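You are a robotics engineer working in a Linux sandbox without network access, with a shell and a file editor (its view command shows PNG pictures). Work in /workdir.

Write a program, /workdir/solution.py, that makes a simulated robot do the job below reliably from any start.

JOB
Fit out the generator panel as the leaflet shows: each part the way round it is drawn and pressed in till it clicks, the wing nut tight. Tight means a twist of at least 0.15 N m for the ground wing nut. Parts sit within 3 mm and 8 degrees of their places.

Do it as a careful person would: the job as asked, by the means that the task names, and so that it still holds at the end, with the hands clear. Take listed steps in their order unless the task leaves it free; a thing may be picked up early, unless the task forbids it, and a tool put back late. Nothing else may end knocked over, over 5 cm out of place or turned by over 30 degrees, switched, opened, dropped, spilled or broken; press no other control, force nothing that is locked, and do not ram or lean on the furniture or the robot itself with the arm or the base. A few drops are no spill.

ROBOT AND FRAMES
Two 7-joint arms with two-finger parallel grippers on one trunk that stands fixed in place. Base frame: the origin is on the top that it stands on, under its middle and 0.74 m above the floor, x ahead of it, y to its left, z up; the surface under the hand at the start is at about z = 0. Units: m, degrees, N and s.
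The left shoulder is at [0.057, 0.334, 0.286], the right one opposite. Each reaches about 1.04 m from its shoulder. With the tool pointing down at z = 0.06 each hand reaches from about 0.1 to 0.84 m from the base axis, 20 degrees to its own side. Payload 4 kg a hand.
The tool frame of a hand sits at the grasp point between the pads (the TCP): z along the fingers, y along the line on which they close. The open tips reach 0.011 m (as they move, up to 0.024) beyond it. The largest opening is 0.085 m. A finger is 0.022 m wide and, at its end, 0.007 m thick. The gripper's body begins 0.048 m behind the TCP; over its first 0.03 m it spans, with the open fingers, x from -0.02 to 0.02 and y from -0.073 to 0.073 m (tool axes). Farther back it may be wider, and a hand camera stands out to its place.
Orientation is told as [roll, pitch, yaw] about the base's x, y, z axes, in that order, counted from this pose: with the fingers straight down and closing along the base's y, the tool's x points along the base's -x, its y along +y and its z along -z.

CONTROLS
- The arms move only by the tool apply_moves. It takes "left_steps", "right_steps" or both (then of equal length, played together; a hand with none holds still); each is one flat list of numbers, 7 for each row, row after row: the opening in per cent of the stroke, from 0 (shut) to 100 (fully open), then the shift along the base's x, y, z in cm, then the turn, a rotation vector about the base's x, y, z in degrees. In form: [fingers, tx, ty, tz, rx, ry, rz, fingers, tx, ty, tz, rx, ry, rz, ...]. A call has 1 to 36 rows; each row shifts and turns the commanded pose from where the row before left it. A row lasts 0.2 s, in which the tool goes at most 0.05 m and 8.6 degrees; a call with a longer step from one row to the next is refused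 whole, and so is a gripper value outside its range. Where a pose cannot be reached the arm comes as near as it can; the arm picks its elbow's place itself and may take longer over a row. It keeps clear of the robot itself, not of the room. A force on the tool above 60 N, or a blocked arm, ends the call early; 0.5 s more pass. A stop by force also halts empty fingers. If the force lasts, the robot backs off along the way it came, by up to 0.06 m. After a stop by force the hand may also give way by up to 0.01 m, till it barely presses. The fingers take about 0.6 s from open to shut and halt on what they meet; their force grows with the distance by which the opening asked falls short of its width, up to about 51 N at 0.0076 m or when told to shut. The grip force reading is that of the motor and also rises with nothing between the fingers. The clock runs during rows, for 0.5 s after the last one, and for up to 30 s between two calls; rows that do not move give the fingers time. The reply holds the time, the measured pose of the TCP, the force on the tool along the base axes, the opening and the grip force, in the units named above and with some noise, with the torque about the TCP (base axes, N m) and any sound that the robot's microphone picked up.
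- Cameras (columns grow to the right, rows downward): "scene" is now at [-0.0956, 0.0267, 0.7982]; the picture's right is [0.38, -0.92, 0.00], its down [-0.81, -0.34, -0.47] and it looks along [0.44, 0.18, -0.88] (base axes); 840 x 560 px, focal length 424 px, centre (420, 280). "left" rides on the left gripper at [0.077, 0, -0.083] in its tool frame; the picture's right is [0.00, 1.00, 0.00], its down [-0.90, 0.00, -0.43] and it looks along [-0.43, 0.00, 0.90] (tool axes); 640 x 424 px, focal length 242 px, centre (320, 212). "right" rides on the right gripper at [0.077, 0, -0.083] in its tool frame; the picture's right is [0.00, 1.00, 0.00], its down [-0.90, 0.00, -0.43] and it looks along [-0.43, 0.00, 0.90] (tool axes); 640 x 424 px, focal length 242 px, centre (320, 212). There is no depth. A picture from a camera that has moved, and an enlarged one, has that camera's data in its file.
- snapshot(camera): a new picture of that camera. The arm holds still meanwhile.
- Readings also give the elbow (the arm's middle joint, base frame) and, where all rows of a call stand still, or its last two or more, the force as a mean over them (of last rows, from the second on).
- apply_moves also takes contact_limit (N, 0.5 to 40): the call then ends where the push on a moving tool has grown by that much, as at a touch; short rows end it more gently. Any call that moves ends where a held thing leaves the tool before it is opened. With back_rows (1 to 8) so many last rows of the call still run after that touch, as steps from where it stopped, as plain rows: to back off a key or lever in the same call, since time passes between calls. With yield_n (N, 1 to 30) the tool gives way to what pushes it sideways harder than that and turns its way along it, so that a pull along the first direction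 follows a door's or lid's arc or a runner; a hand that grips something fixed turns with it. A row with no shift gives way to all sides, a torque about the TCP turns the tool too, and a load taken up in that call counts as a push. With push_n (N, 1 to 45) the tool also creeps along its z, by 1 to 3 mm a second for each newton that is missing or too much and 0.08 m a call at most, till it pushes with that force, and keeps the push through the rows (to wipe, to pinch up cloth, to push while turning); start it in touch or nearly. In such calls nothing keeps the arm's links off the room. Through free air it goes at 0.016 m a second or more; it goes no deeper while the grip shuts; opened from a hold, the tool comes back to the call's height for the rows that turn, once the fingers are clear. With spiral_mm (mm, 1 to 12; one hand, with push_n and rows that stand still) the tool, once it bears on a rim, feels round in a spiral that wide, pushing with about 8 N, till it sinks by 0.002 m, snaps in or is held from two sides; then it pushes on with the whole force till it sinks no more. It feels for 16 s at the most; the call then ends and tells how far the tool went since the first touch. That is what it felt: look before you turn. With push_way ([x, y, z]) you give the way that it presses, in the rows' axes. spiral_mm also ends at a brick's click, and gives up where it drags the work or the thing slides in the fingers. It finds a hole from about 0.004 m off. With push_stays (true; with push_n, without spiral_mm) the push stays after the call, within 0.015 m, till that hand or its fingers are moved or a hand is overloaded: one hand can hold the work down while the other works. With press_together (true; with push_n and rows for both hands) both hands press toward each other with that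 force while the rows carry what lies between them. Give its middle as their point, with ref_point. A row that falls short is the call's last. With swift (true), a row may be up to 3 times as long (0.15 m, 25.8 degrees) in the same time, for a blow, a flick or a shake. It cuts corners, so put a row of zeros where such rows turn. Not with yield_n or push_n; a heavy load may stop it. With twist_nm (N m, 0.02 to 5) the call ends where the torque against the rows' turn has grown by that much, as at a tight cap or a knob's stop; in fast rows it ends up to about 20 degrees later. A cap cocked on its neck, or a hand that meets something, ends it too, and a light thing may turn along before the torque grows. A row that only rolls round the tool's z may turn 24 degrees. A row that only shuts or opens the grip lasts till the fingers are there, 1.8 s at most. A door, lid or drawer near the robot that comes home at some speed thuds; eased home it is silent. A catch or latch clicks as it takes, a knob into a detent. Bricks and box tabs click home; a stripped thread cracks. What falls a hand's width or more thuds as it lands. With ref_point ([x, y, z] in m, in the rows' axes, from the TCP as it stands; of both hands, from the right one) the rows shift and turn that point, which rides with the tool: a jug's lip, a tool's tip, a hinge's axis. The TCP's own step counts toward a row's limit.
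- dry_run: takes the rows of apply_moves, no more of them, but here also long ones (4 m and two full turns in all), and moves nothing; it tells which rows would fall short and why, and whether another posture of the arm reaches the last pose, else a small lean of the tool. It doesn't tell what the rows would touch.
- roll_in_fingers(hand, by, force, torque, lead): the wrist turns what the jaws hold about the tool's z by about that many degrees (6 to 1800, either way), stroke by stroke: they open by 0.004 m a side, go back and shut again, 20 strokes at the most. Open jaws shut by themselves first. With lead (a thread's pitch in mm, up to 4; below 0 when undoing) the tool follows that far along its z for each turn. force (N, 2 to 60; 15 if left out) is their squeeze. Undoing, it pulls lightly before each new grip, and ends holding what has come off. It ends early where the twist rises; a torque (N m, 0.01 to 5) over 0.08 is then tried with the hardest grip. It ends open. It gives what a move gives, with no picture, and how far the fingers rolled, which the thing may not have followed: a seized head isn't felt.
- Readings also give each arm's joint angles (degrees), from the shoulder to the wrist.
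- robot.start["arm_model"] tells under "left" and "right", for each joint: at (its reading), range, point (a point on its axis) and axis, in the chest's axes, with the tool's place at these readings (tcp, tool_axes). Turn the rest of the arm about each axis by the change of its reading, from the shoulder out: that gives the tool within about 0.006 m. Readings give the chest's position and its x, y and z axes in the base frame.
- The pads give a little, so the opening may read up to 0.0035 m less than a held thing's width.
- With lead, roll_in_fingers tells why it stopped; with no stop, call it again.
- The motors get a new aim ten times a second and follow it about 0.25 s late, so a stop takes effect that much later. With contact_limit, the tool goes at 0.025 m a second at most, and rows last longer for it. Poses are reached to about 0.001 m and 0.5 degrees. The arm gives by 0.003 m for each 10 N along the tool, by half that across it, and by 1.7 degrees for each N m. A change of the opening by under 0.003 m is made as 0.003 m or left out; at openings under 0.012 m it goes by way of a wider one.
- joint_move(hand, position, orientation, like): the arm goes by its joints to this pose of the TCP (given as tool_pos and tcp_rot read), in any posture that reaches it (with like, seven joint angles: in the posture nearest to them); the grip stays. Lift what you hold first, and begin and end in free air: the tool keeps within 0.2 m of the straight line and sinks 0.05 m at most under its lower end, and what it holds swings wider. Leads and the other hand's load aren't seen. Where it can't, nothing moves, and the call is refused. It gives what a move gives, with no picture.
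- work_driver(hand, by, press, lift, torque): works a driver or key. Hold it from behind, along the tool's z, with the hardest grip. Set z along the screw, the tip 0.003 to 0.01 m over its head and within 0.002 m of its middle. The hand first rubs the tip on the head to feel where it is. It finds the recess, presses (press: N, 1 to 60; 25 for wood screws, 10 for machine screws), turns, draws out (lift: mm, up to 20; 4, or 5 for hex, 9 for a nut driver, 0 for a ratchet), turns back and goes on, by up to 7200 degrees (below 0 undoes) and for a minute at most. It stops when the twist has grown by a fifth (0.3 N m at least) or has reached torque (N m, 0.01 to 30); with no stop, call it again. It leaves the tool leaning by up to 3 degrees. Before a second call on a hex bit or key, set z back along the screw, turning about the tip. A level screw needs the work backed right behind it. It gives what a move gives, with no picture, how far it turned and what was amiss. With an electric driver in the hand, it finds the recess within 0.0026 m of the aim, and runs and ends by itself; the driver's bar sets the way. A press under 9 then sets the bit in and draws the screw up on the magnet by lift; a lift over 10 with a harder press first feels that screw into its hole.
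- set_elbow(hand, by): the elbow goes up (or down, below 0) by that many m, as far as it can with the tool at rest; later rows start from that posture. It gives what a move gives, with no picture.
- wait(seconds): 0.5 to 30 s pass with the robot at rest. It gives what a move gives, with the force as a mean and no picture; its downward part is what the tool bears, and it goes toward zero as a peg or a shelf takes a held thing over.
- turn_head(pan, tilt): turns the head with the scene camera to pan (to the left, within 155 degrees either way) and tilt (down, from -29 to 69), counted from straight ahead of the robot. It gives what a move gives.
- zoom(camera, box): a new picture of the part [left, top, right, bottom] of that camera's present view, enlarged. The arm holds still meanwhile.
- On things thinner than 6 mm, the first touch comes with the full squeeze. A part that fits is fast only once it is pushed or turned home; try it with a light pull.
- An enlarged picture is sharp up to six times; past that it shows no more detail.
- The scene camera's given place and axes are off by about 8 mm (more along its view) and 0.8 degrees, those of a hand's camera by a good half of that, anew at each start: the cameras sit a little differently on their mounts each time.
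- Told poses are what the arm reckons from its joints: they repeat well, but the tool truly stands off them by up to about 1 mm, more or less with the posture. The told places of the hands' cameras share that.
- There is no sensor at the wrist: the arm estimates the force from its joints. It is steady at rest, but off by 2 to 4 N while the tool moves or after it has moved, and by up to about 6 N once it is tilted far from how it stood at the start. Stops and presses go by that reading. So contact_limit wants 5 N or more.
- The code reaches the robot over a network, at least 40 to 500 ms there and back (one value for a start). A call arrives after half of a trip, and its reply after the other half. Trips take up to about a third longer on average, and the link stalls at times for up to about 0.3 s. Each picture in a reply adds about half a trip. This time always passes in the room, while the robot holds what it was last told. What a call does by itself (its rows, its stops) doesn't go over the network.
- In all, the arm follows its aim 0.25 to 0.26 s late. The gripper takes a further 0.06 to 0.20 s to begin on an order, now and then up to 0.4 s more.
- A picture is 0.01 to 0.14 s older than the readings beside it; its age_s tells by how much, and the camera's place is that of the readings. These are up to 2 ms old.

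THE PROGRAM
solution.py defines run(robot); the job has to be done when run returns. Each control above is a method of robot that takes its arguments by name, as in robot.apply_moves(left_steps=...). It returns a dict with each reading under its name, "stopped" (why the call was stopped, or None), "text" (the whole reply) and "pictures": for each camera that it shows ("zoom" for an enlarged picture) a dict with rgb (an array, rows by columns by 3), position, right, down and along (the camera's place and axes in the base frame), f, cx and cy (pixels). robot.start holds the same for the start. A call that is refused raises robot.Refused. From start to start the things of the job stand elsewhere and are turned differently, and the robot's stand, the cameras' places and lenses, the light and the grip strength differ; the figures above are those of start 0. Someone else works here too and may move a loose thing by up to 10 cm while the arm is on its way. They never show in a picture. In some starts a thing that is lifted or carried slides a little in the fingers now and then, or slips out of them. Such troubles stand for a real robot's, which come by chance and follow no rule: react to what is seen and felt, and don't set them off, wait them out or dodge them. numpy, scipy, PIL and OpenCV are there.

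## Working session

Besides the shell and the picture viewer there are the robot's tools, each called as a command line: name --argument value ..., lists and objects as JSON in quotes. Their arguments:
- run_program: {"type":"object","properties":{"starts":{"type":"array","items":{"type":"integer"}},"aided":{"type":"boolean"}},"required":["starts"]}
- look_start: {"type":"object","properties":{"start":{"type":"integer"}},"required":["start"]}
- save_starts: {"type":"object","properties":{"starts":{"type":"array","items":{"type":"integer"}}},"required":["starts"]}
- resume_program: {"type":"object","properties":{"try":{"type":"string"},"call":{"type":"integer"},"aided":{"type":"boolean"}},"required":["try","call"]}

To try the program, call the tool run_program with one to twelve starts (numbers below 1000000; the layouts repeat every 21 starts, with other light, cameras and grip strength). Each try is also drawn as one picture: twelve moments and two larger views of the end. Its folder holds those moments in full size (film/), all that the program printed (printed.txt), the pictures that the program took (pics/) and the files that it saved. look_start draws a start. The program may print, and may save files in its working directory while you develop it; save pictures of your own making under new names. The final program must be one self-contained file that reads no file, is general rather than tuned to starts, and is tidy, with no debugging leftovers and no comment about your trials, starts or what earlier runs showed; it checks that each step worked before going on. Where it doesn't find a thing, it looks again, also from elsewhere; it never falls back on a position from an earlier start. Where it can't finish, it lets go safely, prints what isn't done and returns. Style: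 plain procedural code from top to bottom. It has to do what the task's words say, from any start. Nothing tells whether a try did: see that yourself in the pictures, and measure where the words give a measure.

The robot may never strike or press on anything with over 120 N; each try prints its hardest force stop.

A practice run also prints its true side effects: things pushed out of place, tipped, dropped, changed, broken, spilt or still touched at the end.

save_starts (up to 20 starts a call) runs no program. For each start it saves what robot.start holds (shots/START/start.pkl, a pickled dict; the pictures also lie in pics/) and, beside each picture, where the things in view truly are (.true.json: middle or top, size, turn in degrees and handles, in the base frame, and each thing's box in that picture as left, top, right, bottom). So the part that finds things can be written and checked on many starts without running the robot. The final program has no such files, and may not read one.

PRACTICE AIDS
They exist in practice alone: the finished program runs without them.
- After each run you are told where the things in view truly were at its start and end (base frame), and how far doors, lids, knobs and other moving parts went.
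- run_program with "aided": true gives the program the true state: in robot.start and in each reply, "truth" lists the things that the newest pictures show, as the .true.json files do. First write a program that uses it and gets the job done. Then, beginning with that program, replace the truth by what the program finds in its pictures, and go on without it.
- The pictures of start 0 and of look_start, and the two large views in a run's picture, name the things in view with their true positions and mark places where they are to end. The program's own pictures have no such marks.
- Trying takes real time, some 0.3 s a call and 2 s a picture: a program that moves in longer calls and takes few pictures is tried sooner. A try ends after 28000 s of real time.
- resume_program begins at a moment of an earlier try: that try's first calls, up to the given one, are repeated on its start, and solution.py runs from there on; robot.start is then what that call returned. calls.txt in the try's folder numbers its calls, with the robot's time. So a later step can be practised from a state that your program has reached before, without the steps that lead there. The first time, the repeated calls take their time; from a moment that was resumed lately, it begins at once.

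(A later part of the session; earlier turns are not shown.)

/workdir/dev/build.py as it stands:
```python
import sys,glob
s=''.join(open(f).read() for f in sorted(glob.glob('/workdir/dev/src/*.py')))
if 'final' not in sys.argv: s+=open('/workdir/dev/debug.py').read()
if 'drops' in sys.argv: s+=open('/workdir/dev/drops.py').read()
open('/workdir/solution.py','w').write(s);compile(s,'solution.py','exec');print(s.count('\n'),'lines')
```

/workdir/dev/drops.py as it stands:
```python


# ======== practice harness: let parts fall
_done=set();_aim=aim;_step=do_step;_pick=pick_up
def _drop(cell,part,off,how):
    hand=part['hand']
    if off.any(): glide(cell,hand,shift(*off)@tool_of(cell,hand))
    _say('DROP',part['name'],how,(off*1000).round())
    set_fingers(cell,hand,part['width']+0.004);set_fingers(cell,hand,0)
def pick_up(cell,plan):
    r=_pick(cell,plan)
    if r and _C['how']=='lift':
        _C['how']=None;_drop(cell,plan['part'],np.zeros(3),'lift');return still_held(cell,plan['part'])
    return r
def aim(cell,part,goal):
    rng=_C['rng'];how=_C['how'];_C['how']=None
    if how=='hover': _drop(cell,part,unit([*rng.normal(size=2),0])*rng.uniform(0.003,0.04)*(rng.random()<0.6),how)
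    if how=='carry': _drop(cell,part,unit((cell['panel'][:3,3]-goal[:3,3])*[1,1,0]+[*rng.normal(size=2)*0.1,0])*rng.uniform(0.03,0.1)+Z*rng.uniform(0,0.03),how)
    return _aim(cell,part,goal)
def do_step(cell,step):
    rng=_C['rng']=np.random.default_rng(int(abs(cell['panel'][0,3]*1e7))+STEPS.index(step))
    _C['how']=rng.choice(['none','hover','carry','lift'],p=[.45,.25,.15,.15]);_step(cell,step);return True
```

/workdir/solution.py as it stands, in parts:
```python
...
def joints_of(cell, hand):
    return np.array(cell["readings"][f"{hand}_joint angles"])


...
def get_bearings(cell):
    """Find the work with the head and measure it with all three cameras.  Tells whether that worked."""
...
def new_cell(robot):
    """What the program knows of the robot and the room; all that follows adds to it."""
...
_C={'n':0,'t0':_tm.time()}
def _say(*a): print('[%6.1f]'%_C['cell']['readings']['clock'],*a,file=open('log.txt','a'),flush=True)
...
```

```bash
cd /workdir/dev; python3 build.py; cat >> ../solution.py <<'EOF'

_sw=shows_work
def shows_work(cell,view):
    _C['cell']=cell
    _C['sw']=_C.get('sw',0)+1
    r=_C['sw']>1 and _sw(cell,view)
    _say('shows_work',r,joints_of(cell,'left'),joints_of(cell,'right'),cell['readings']['left_elbow'],cell['readings']['right_elbow'])
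    return r
def _run(robot):
    cell=new_cell(robot)
    print('bearings',get_bearings(cell),_C['sw'],cell.get('wall'))
EOF
```

```text
2185 lines
```

run_program --starts '[107,191,0,11,15,18,8,13,1,3]' --aided true

```text
start 107: the program ran to its end; ended at 114 s after 57 calls; force stops 0; side effects: none; picture: runs/035_start107/film.png
truly, at the start (base frame, m): ground collar middle [0.745, 0.16, 0.005], turned 92.0 degrees; square outlet middle [0.539, -0.21, 0.017], turned 73.0 degrees; square outlet middle [0.322, -0.11, 0.017], turned -88.0 degrees; reset breaker middle [0.829, 0.041, 0.011], turned -164.0 degrees; reset breaker middle [0.843, -0.044, 0.011], turned 120.0 degrees; round outlet middle [0.724, -0.201, 0.019], turned -86.0 degrees; accessory port middle [0.628, -0.159, 0.017], turned 68.0 degrees; engine switch middle [0.19, -0.063, 0.014], turned 135.0 degrees; volt meter middle [0.542, 0.131, 0.018], turned 154.0 degrees; hour meter middle [0.169, 0.141, 0.016], turned 35.0 degrees; green pilot light middle [0.257, -0.248, 0.013], turned -81.0 degrees; orange pilot light middle [0.261, -0.149, 0.013], turned 96.0 degrees; dust cap middle [0.669, 0.11, 0.009], turned -24.0 degrees; ground wing nut middle [0.892, 0.145, 0.009], turned -8.0 degrees; generator panel leaflet middle [0.559, 0.294, 0.133], turned 0.0 degrees
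truly, at the end (base frame, m): ground collar middle [0.745, 0.16, 0.005], turned 92.0 degrees; square outlet middle [0.539, -0.21, 0.017], turned 73.0 degrees; square outlet middle [0.322, -0.11, 0.017], turned -88.0 degrees; reset breaker middle [0.829, 0.041, 0.011], turned -164.0 degrees; reset breaker middle [0.843, -0.044, 0.011], turned 120.0 degrees; round outlet middle [0.724, -0.201, 0.019], turned -86.0 degrees; accessory port middle [0.628, -0.159, 0.017], turned 68.0 degrees; engine switch middle [0.19, -0.063, 0.014], turned 135.0 degrees; volt meter middle [0.542, 0.131, 0.018], turned 154.0 degrees; hour meter middle [0.169, 0.141, 0.016], turned 35.0 degrees; green pilot light middle [0.257, -0.248, 0.013], turned -81.0 degrees; orange pilot light middle [0.261, -0.149, 0.013], turned 96.0 degrees; dust cap middle [0.669, 0.11, 0.009], turned -24.0 degrees; ground wing nut middle [0.892, 0.145, 0.009], turned -8.0 degrees; generator panel leaflet middle [0.559, 0.294, 0.133], turned 0.0 degrees
bearings False 24 None

start 191: the program ran to its end; ended at 84 s after 27 calls; force stops 0; side effects: none; picture: runs/035_start191/film.png
truly, at the start (base frame, m): ground collar middle [0.745, 0.16, 0.005], turned 92.0 degrees; square outlet middle [0.539, -0.21, 0.017], turned 73.0 degrees; square outlet middle [0.322, -0.11, 0.017], turned -88.0 degrees; reset breaker middle [0.829, 0.041, 0.011], turned -164.0 degrees; reset breaker middle [0.843, -0.044, 0.011], turned 120.0 degrees; round outlet middle [0.724, -0.201, 0.019], turned -86.0 degrees; accessory port middle [0.628, -0.159, 0.017], turned 68.0 degrees; engine switch middle [0.19, -0.063, 0.014], turned 135.0 degrees; volt meter middle [0.542, 0.131, 0.018], turned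 154.0 degrees; hour meter middle [0.169, 0.141, 0.016], turned 35.0 degrees; green pilot light middle [0.257, -0.248, 0.013], turned -81.0 degrees; orange pilot light middle [0.261, -0.149, 0.013], turned 96.0 degrees; dust cap middle [0.669, 0.11, 0.009], turned -24.0 degrees; ground wing nut middle [0.892, 0.145, 0.009], turned -8.0 degrees; generator panel leaflet middle [0.559, 0.294, 0.133], turned 0.0 degrees
truly, at the end (base frame, m): ground collar middle [0.745, 0.16, 0.005], turned 92.0 degrees; square outlet middle [0.539, -0.21, 0.017], turned 73.0 degrees; square outlet middle [0.322, -0.11, 0.017], turned -88.0 degrees; reset breaker middle [0.829, 0.041, 0.011], turned -164.0 degrees; reset breaker middle [0.843, -0.044, 0.011], turned 120.0 degrees; round outlet middle [0.724, -0.201, 0.019], turned -86.0 degrees; accessory port middle [0.628, -0.159, 0.017], turned 68.0 degrees; engine switch middle [0.19, -0.063, 0.014], turned 135.0 degrees; volt meter middle [0.542, 0.131, 0.018], turned 154.0 degrees; hour meter middle [0.169, 0.141, 0.016], turned 35.0 degrees; green pilot light middle [0.257, -0.248, 0.013], turned -81.0 degrees; orange pilot light middle [0.261, -0.149, 0.013], turned 96.0 degrees; dust cap middle [0.669, 0.11, 0.009], turned -24.0 degrees; ground wing nut middle [0.892, 0.145, 0.009], turned -8.0 degrees; generator panel leaflet middle [0.559, 0.294, 0.133], turned 0.0 degrees
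bearings True 3 0.45865535594130163

start 0: the program ran to its end; ended at 75 s after 25 calls; force stops 0; side effects: none; picture: runs/035_start0/film.png
truly, at the start (base frame, m): ground collar middle [0.396, 0.312, 0.005], turned 140.0 degrees; square outlet middle [0.451, 0.397, 0.017], turned 151.0 degrees; square outlet middle [0.22, 0.541, 0.017], turned -132.0 degrees; reset breaker middle [0.32, -0.023, 0.011], turned -141.0 degrees; reset breaker middle [0.099, 0.079, 0.011], turned -85.0 degrees; round outlet middle [0.484, -0.103, 0.019], turned -1.0 degrees; accessory port middle [0.367, -0.235, 0.017], turned 137.0 degrees; engine switch middle [0.476, 0.718, 0.014], turned -45.0 degrees; volt meter middle [0.216, 0.73, 0.018], turned 48.0 degrees; hour meter middle [0.323, 0.628, 0.016], turned -46.0 degrees; green pilot light middle [0.368, 0.572, 0.013], turned -13.0 degrees; orange pilot light middle [0.08, 0.408, 0.013], turned -46.0 degrees; dust cap middle [0.165, -0.091, 0.009], turned 171.0 degrees; ground wing nut middle [0.426, 0.119, 0.009], turned 21.0 degrees; generator panel leaflet middle [0.632, 0.175, 0.133], turned -88.0 degrees
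truly, at the end (base frame, m): ground collar middle [0.396, 0.312, 0.005], turned 140.0 degrees; square outlet middle [0.451, 0.397, 0.017], turned 151.0 degrees; square outlet middle [0.22, 0.541, 0.017], turned -132.0 degrees; reset breaker middle [0.32, -0.023, 0.011], turned -141.0 degrees; reset breaker middle [0.099, 0.079, 0.011], turned -85.0 degrees; round outlet middle [0.484, -0.103, 0.019], turned -1.0 degrees; accessory port middle [0.367, -0.235, 0.017], turned 137.0 degrees; engine switch middle [0.476, 0.718, 0.014], turned -45.0 degrees; volt meter middle [0.216, 0.73, 0.018], turned 48.0 degrees; hour meter middle [0.323, 0.628, 0.016], turned -46.0 degrees; green pilot light middle [0.368, 0.572, 0.013], turned -13.0 degrees; orange pilot light middle [0.08, 0.408, 0.013], turned -46.0 degrees; dust cap middle [0.165, -0.091, 0.009], turned 171.0 degrees; ground wing nut middle [0.426, 0.119, 0.009], turned 21.0 degrees
bearings True 2 0.46968377170406606

start 11: the program ran to its end; ended at 74 s after 25 calls; force stops 0; side effects: none; picture: runs/035_start11/film.png
truly, at the start (base frame, m): square outlet middle [0.107, 0.224, 0.017], turned -53.0 degrees; square outlet middle [0.235, 0.45, 0.017], turned -56.0 degrees; reset breaker middle [0.11, 0.078, 0.011], turned -38.0 degrees; reset breaker middle [0.385, 0.092, 0.011], turned -179.0 degrees; round outlet middle [0.156, -0.248, 0.019], turned 146.0 degrees; accessory port middle [0.354, -0.02, 0.017], turned 44.0 degrees; engine switch middle [0.317, 0.53, 0.014], turned -175.0 degrees; volt meter middle [0.107, 0.509, 0.018], turned -8.0 degrees; hour meter middle [0.513, 0.426, 0.016], turned 96.0 degrees; green pilot light middle [0.242, 0.521, 0.013],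 turned 61.0 degrees; orange pilot light middle [0.252, 0.579, 0.013], turned 157.0 degrees; dust cap middle [0.301, -0.098, 0.009], turned -157.0 degrees; ground wing nut middle [0.322, -0.257, 0.009], turned 110.0 degrees; generator panel leaflet middle [0.568, 0.098, 0.133], turned -89.0 degrees; spray can middle [0.62, 0.835, 0.1], turned -102.0 degrees
truly, at the end (base frame, m): square outlet middle [0.107, 0.224, 0.017], turned -53.0 degrees; square outlet middle [0.235, 0.45, 0.017], turned -56.0 degrees; reset breaker middle [0.11, 0.078, 0.011], turned -38.0 degrees; reset breaker middle [0.385, 0.092, 0.011], turned -179.0 degrees; round outlet middle [0.156, -0.248, 0.019], turned 146.0 degrees; accessory port middle [0.354, -0.02, 0.017], turned 44.0 degrees; engine switch middle [0.317, 0.53, 0.014], turned -175.0 degrees; volt meter middle [0.107, 0.509, 0.018], turned -8.0 degrees; hour meter middle [0.513, 0.426, 0.016], turned 96.0 degrees; green pilot light middle [0.242, 0.521, 0.013], turned 61.0 degrees; orange pilot light middle [0.252, 0.579, 0.013], turned 157.0 degrees; dust cap middle [0.301, -0.098, 0.009], turned -157.0 degrees; ground wing nut middle [0.322, -0.257, 0.009], turned 110.0 degrees
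bearings True 2 0.4673609121964032

start 15: the program ran to its end; ended at 78 s after 25 calls; force stops 0; side effects: none; picture: runs/035_start15/film.png
truly, at the start (base frame, m): ground collar middle [0.108, 0.078, 0.005], turned 19.0 degrees; square outlet middle [0.539, 0.524, 0.017], turned -174.0 degrees; square outlet middle [0.438, 0.466, 0.017], turned 152.0 degrees; reset breaker middle [0.141, 0.331, 0.011], turned 120.0 degrees; reset breaker middle [0.105, -0.078, 0.011], turned 174.0 degrees; round outlet middle [0.138, 0.16, 0.019], turned -62.0 degrees; accessory port middle [0.194, -0.08, 0.017], turned 135.0 degrees; engine switch middle [0.324, 0.582, 0.014], turned 106.0 degrees; volt meter middle [0.418, 0.374, 0.018], turned -140.0 degrees; hour meter middle [0.354, 0.645, 0.016], turned -121.0 degrees; green pilot light middle [0.26, 0.59, 0.013], turned 154.0 degrees; dust cap middle [0.414, 0.031, 0.009], turned 23.0 degrees; ground wing nut middle [0.286, -0.006, 0.009], turned -116.0 degrees; generator panel leaflet middle [0.591, 0.216, 0.133], turned -93.0 degrees
truly, at the end (base frame, m): ground collar middle [0.108, 0.078, 0.005], turned 19.0 degrees; square outlet middle [0.539, 0.524, 0.017], turned -174.0 degrees; square outlet middle [0.438, 0.466, 0.017], turned 152.0 degrees; reset breaker middle [0.141, 0.331, 0.011], turned 120.0 degrees; reset breaker middle [0.105, -0.078, 0.011], turned 174.0 degrees; round outlet middle [0.138, 0.16, 0.019], turned -62.0 degrees; accessory port middle [0.194, -0.08, 0.017], turned 135.0 degrees; engine switch middle [0.324, 0.582, 0.014], turned 106.0 degrees; volt meter middle [0.418, 0.374, 0.018], turned -140.0 degrees; hour meter middle [0.354, 0.645, 0.016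], turned -121.0 degrees; green pilot light middle [0.26, 0.59, 0.013], turned 154.0 degrees; orange pilot light middle [0.129, 0.422, 0.013], turned -162.0 degrees; dust cap middle [0.414, 0.031, 0.009], turned 23.0 degrees; ground wing nut middle [0.286, -0.006, 0.009], turned -116.0 degrees
bearings True 2 0.46399549027948356

start 18: the program ran to its end; ended at 84 s after 25 calls; force stops 0; side effects: none; picture: runs/035_start18/film.png
truly, at the start (base frame, m): ground collar middle [0.02, 0.149, 0.005], turned 174.0 degrees; square outlet middle [0.396, 0.552, 0.017], turned 62.0 degrees; square outlet middle [0.161, 0.763, 0.017], turned -32.0 degrees; reset breaker middle [0.155, 0.23, 0.011], turned -161.0 degrees; reset breaker middle [0.429, 0.253, 0.011], turned -39.0 degrees; round outlet middle [0.131, -0.075, 0.019], turned -139.0 degrees; accessory port middle [0.411, -0.069, 0.017], turned -109.0 degrees; engine switch middle [0.266, 0.562, 0.014], turned -177.0 degrees; volt meter middle [0.243, 0.645, 0.018], turned 176.0 degrees; hour meter middle [0.258, 0.722, 0.016], turned -2.0 degrees; green pilot light middle [0.172, 0.48, 0.013], turned -125.0 degrees; orange pilot light middle [0.433, 0.667, 0.013], turned 78.0 degrees; dust cap middle [0.363, 0.046, 0.009], turned 97.0 degrees; ground wing nut middle [0.522, 0.017, 0.009], turned -98.0 degrees; generator panel leaflet middle [0.619, 0.337, 0.133], turned -83.0 degrees
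truly, at the end (base frame, m): ground collar middle [0.02, 0.149, 0.005], turned 174.0 degrees; square outlet middle [0.396, 0.552, 0.017], turned 62.0 degrees; square outlet middle [0.161, 0.763, 0.017], turned -32.0 degrees; reset breaker middle [0.155, 0.23, 0.011], turned -161.0 degrees; reset breaker middle [0.429, 0.253, 0.011], turned -39.0 degrees; round outlet middle [0.131, -0.075, 0.019], turned -139.0 degrees; accessory port middle [0.411, -0.069, 0.017], turned -109.0 degrees; engine switch middle [0.266, 0.562, 0.014], turned -177.0 degrees; volt meter middle [0.243, 0.645, 0.018], turned 176.0 degrees; hour meter middle [0.258, 0.722, 0.016], turned -2.0 degrees; green pilot light middle [0.172, 0.48, 0.013], turned -125.0 degrees; orange pilot light middle [0.433, 0.667, 0.013], turned 78.0 degrees; dust cap middle [0.363, 0.046, 0.009], turned 97.0 degrees; ground wing nut middle [0.522, 0.017, 0.009], turned -98.0 degrees
bearings True 2 0.4682711030280594

start 8: the program ran to its end; ended at 76 s after 25 calls; force stops 0; side effects: none; picture: runs/035_start8/film.png
truly, at the start (base frame, m): ground collar middle [0.415, -0.053, 0.005], turned 110.0 degrees; square outlet middle [0.119, 0.251, 0.017], turned 17.0 degrees; square outlet middle [0.444, 0.205, 0.017], turned 65.0 degrees; reset breaker middle [0.12, 0.088, 0.011], turned 170.0 degrees; reset breaker middle [0.02, 0.145, 0.011], turned 56.0 degrees; round outlet middle [0.539, -0.161, 0.019], turned -9.0 degrees; accessory port middle [0.24, -0.3, 0.017], turned -22.0 degrees; engine switch middle [0.251, 0.472, 0.014], turned -116.0 degrees; volt meter middle [0.435, 0.625, 0.018], turned 113.0 degrees; hour meter middle [0.305, 0.615, 0.016], turned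 -66.0 degrees; orange pilot light middle [0.195, 0.442, 0.013], turned -109.0 degrees; dust cap middle [0.456, -0.093, 0.009], turned 2.0 degrees; ground wing nut middle [0.429, 0.135, 0.009], turned -169.0 degrees; generator panel leaflet middle [0.608, 0.247, 0.133], turned -97.0 degrees
truly, at the end (base frame, m): ground collar middle [0.415, -0.053, 0.005], turned 110.0 degrees; square outlet middle [0.119, 0.251, 0.017], turned 17.0 degrees; square outlet middle [0.444, 0.205, 0.017], turned 65.0 degrees; reset breaker middle [0.12, 0.088, 0.011], turned 170.0 degrees; reset breaker middle [0.02, 0.145, 0.011], turned 56.0 degrees; round outlet middle [0.539, -0.161, 0.019], turned -9.0 degrees; accessory port middle [0.24, -0.3, 0.017], turned -22.0 degrees; engine switch middle [0.251, 0.472, 0.014], turned -116.0 degrees; volt meter middle [0.435, 0.625, 0.018], turned 113.0 degrees; hour meter middle [0.305, 0.615, 0.016], turned -66.0 degrees; green pilot light middle [0.172, 0.538, 0.013], turned 26.0 degrees; orange pilot light middle [0.195, 0.442, 0.013], turned -109.0 degrees; dust cap middle [0.456, -0.093, 0.009], turned 2.0 degrees; ground wing nut middle [0.429, 0.135, 0.009], turned -169.0 degrees
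bearings True 2 0.4647622941303362

start 13: the program ran to its end; ended at 81 s after 25 calls; force stops 0; side effects: none; picture: runs/035_start13/film.png
truly, at the start (base frame, m): ground collar middle [0.18, -0.234, 0.005], turned -88.0 degrees; square outlet middle [0.095, 0.22, 0.017], turned -165.0 degrees; reset breaker middle [0.433, -0.044, 0.011], turned -168.0 degrees; reset breaker middle [0.437, 0.063, 0.011], turned -99.0 degrees; round outlet middle [0.152, 0.103, 0.019], turned 133.0 degrees; accessory port middle [0.097, -0.001, 0.017], turned -59.0 degrees; engine switch middle [0.38, 0.632, 0.014], turned -109.0 degrees; volt meter middle [0.338, 0.493, 0.018], turned -9.0 degrees; hour meter middle [0.485, 0.543, 0.016], turned 155.0 degrees; green pilot light middle [0.332, 0.565, 0.013], turned -65.0 degrees; orange pilot light middle [0.319, 0.622, 0.013], turned 164.0 degrees; dust cap middle [0.163, -0.046, 0.009], turned 89.0 degrees; ground wing nut middle [0.284, -0.225, 0.009], turned 43.0 degrees; generator panel leaflet middle [0.635, 0.247, 0.133], turned -94.0 degrees
truly, at the end (base frame, m): ground collar middle [0.18, -0.234, 0.005], turned -88.0 degrees; square outlet middle [0.159, 0.551, 0.017], turned 55.0 degrees; square outlet middle [0.095, 0.22, 0.017], turned -165.0 degrees; reset breaker middle [0.433, -0.044, 0.011], turned -168.0 degrees; reset breaker middle [0.437, 0.063, 0.011], turned -99.0 degrees; round outlet middle [0.152, 0.103, 0.019], turned 133.0 degrees; accessory port middle [0.097, -0.001, 0.017], turned -59.0 degrees; engine switch middle [0.38, 0.632, 0.014], turned -109.0 degrees; volt meter middle [0.338, 0.493, 0.018], turned -9.0 degrees; hour meter middle [0.485, 0.543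, 0.016], turned 155.0 degrees; green pilot light middle [0.332, 0.565, 0.013], turned -65.0 degrees; orange pilot light middle [0.319, 0.622, 0.013], turned 164.0 degrees; dust cap middle [0.163, -0.046, 0.009], turned 89.0 degrees; ground wing nut middle [0.284, -0.225, 0.009], turned 43.0 degrees
bearings True 2 0.46582696588844413

start 1: the program ran to its end; ended at 85 s after 24 calls; force stops 0; side effects: none; picture: runs/035_start1/film.png
truly, at the start (base frame, m): ground collar middle [0.707, -0.121, 0.005], turned -4.0 degrees; square outlet middle [0.246, 0.101, 0.017], turned -41.0 degrees; square outlet middle [0.269, -0.173, 0.017], turned -119.0 degrees; reset breaker middle [0.533, -0.171, 0.011], turned -116.0 degrees; reset breaker middle [0.717, -0.251, 0.011], turned 129.0 degrees; round outlet middle [0.837, 0.112, 0.019], turned 118.0 degrees; accessory port middle [0.928, 0.002, 0.017], turned 6.0 degrees; engine switch middle [0.427, 0.15, 0.014], turned -64.0 degrees; volt meter middle [0.05, -0.142, 0.018], turned 58.0 degrees; hour meter middle [0.192, -0.032, 0.016], turned 79.0 degrees; green pilot light middle [0.236, 0.181, 0.013], turned -20.0 degrees; orange pilot light middle [0.357, 0.106, 0.013], turned 132.0 degrees; dust cap middle [0.698, 0.145, 0.009], turned 173.0 degrees; ground wing nut middle [0.599, 0.123, 0.009], turned 107.0 degrees; generator panel leaflet middle [0.537, 0.301, 0.133], turned 0.0 degrees
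truly, at the end (base frame, m): ground collar middle [0.707, -0.121, 0.005], turned -4.0 degrees; square outlet middle [0.246, 0.101, 0.017], turned -41.0 degrees; square outlet middle [0.269, -0.173, 0.017], turned -119.0 degrees; reset breaker middle [0.533, -0.171, 0.011], turned -116.0 degrees; reset breaker middle [0.717, -0.251, 0.011], turned 129.0 degrees; round outlet middle [0.837, 0.112, 0.019], turned 118.0 degrees; accessory port middle [0.928, 0.002, 0.017], turned 6.0 degrees; engine switch middle [0.427, 0.15, 0.014], turned -64.0 degrees; volt meter middle [0.05, -0.142, 0.018], turned 58.0 degrees; hour meter middle [0.192, -0.032, 0.016], turned 79.0 degrees; green pilot light middle [0.236, 0.181, 0.013], turned -20.0 degrees; orange pilot light middle [0.357, 0.106, 0.013], turned 132.0 degrees; dust cap middle [0.698, 0.145, 0.009], turned 173.0 degrees; ground wing nut middle [0.599, 0.123, 0.009], turned 107.0 degrees; generator panel leaflet middle [0.537, 0.301, 0.133], turned 0.0 degrees
bearings True 2 0.4654595775441319

start 3: the program ran to its end; ended at 80 s after 25 calls; force stops 0; side effects: none; picture: runs/035_start3/film.png
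truly, at the start (base frame, m): ground collar middle [0.241, -0.192, 0.005], turned -59.0 degrees; square outlet middle [0.517, 0.469, 0.017], turned -117.0 degrees; square outlet middle [0.364, 0.475, 0.017], turned -167.0 degrees; reset breaker middle [0.392, -0.152, 0.011], turned -145.0 degrees; reset breaker middle [0.391, -0.27, 0.011], turned -92.0 degrees; round outlet middle [0.156, 0.193, 0.019], turned 168.0 degrees; accessory port middle [0.248, -0.252, 0.017], turned -82.0 degrees; engine switch middle [0.176, 0.52, 0.014], turned -152.0 degrees; volt meter middle [0.384, 0.589, 0.018], turned -9.0 degrees; hour meter middle [0.445, 0.27, 0.016], turned -175.0 degrees; green pilot light middle [0.136, 0.276, 0.013], turned -98.0 degrees; dust cap middle [0.202, -0.107, 0.009], turned 106.0 degrees; ground wing nut middle [0.428, -0.011, 0.009], turned -67.0 degrees; generator panel leaflet middle [0.607, 0.075, 0.133], turned -95.0 degrees; terminal box middle [0.67, -0.485, 0.025], turned -78.0 degrees
truly, at the end (base frame, m): ground collar middle [0.241, -0.192, 0.005], turned -59.0 degrees; square outlet middle [0.517, 0.469, 0.017], turned -117.0 degrees; square outlet middle [0.364, 0.475, 0.017], turned -167.0 degrees; reset breaker middle [0.392, -0.152, 0.011], turned -145.0 degrees; reset breaker middle [0.391, -0.27, 0.011], turned -92.0 degrees; round outlet middle [0.156, 0.193, 0.019], turned 168.0 degrees; accessory port middle [0.248, -0.252, 0.017], turned -82.0 degrees; engine switch middle [0.176, 0.52, 0.014], turned -152.0 degrees; volt meter middle [0.384, 0.589, 0.018], turned -9.0 degrees; hour meter middle [0.445, 0.27, 0.016], turned -175.0 degrees; green pilot light middle [0.136, 0.276, 0.013], turned -98.0 degrees;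 dust cap middle [0.202, -0.107, 0.009], turned 106.0 degrees; ground wing nut middle [0.428, -0.011, 0.009], turned -67.0 degrees
bearings True 2 0.468733945230326
```

```bash
cd /workdir/runs; head -12 035_start107/log.txt; head -8 035_start191/log.txt; ls 035_start107/pics | head -20; cd ../dev; python3 - <<'EOF'
import cv2,glob,numpy as np
a=sorted(glob.glob('/workdir/runs/035_start107/pics/*scene.png'));b=sorted(glob.glob('/workdir/runs/035_start191/pics/*scene.png'))
print(a[:8],b[:5])
ims=[cv2.imread(f) for f in (a[1],a[2],b[1],b[2])]
cv2.imwrite('/workdir/tmp/m.png',np.vstack([np.hstack(ims[:2]),np.hstack(ims[2:])]))
EOF
```

```text
[   0.0] shows_work False [-108.6  -42.5  -68.9   96.5  -39.7   99.  -141.3] [ -1.3  19.7 -40.4  80.6  12.7  84.2 141.2] [0.1429, 0.0529, 0.5922] [0.1979, -0.3399, 0.6831]
[   7.8] shows_work False [-109.4  -35.5  -64.8   78.5  -35.2  113.8 -146.5] [-10.1   4.5 -40.3  78.6   2.9  97.9 150.2] [0.1341, 0.0918, 0.6251] [0.087, -0.3421, 0.706]
[  11.8] shows_work False [-109.4  -35.5  -64.8   78.5  -35.2  113.8 -146.5] [-10.1   4.5 -40.3  78.6   2.9  97.9 150.2] [0.1341, 0.0918, 0.6251] [0.087, -0.3421, 0.706]
[  16.2] shows_work False [-109.4  -35.5  -64.8   78.5  -35.2  113.8 -146.5] [-10.1   4.5 -40.3  78.6   2.9  97.9 150.2] [0.1341, 0.0918, 0.6251] [0.087, -0.3421, 0.706]
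[  21.0] shows_work False [-109.4  -35.5  -64.8   78.5  -35.2  113.8 -146.5] [-10.1   4.5 -40.3  78.6   2.9  97.9 150.2] [0.1341, 0.0918, 0.6251] [0.087, -0.3421, 0.706]
[  26.0] shows_work False [-109.4  -35.5  -64.8   78.5  -35.2  113.8 -146.5] [-10.1   4.5 -40.3  78.6   2.9  97.9 150.2] [0.1341, 0.0918, 0.6251] [0.087, -0.3421, 0.706]
[  31.7] shows_work False [-109.4  -35.5  -64.8   78.5  -35.2  113.8 -146.5] [-10.1   4.5 -40.3  78.6   2.9  97.9 150.2] [0.1341, 0.0918, 0.6251] [0.087, -0.3421, 0.706]
[  36.7] shows_work False [-109.4  -35.5  -64.8   78.5  -35.2  113.8 -146.5] [-10.1   4.5 -40.3  78.6   2.9  97.9 150.2] [0.1341, 0.0918, 0.6251] [0.087, -0.3421, 0.706]
[  36.7] find_work False [0.581 0.691 0.042] 73.1 None
[  36.7] shows_work False [-109.4  -35.5  -64.8   78.5  -35.2  113.8 -146.5] [-10.1   4.5 -40.3  78.6   2.9  97.9 150.2] [0.1341, 0.0918, 0.6251] [0.087, -0.3421, 0.706]
[  45.4] shows_work False [-109.5  -35.4  -64.8   78.3  -35.2  113.9 -146.5] [-10.1   4.5 -40.3  78.6   2.9  97.9 150.2] [0.1341, 0.0931, 0.625] [0.087, -0.3421, 0.706]
[  49.4] shows_work False [-109.5  -35.4  -64.8   78.3  -35.2  113.9 -146.5] [-10.1   4.5 -40.3  78.6   2.9  97.9 150.2] [0.1341, 0.0931, 0.625] [0.087, -0.3421, 0.706]
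[   0.0] shows_work False [-108.8  -42.8  -69.3   96.9  -39.9   98.6 -141. ] [ 22.4  11.4 -19.4  86.1   3.8  83.2 138.2] [0.144, 0.0519, 0.5911] [0.137, -0.3051, 0.6991]
[   6.8] shows_work False [-109.6  -35.5  -65.1   78.2  -35.2  113.9 -146.4] [ 19.9   3.3 -19.4  78.9   1.1  98.  140.9] [0.1348, 0.092, 0.625] [0.083, -0.328, 0.706]
[  10.4] sight w002 scene True [490.4  -2.8] -0.6 [  0.    1.1   5.5 -19.    3.6  -2.9]
[  10.4] shows_work True [-109.6  -35.5  -65.1   78.2  -35.2  113.9 -146.4] [ 19.9   3.3 -19.4  78.9   1.1  98.  140.9] [0.1348, 0.092, 0.625] [0.083, -0.328, 0.706]
[  10.4] find_work True [ 0.49  -0.003  0.042] -0.6 0.6493447235756641
[  20.9]    swing right True [-60.   0.  -0.  80.  -0. 100.  -0.] dq 31.0
[  20.9]    route 2
[  30.0]    swing left True [ 25.  33. -21.  81.  12.  68.  -2.] dq 0.0
000_left.json
000_left.png
000_right.json
000_right.png
000_scene.json
000_scene.png
007_scene.json
007_scene.png
009_scene.json
009_scene.png
011_scene.json
011_scene.png
013_scene.json
013_scene.png
015_scene.json
015_scene.png
018_scene.json
018_scene.png
020_scene.json
020_scene.png
['/workdir/runs/035_start107/pics/000_scene.png', '/workdir/runs/035_start107/pics/007_scene.png', '/workdir/runs/035_start107/pics/009_scene.png', '/workdir/runs/035_start107/pics/011_scene.png', '/workdir/runs/035_start107/pics/013_scene.png', '/workdir/runs/035_start107/pics/015_scene.png', '/workdir/runs/035_start107/pics/018_scene.png', '/workdir/runs/035_start107/pics/020_scene.png'] ['/workdir/runs/035_start191/pics/000_scene.png', '/workdir/runs/035_start191/pics/007_scene.png', '/workdir/runs/035_start191/pics/009_scene.png', '/workdir/runs/035_start191/pics/036_scene.png']
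```

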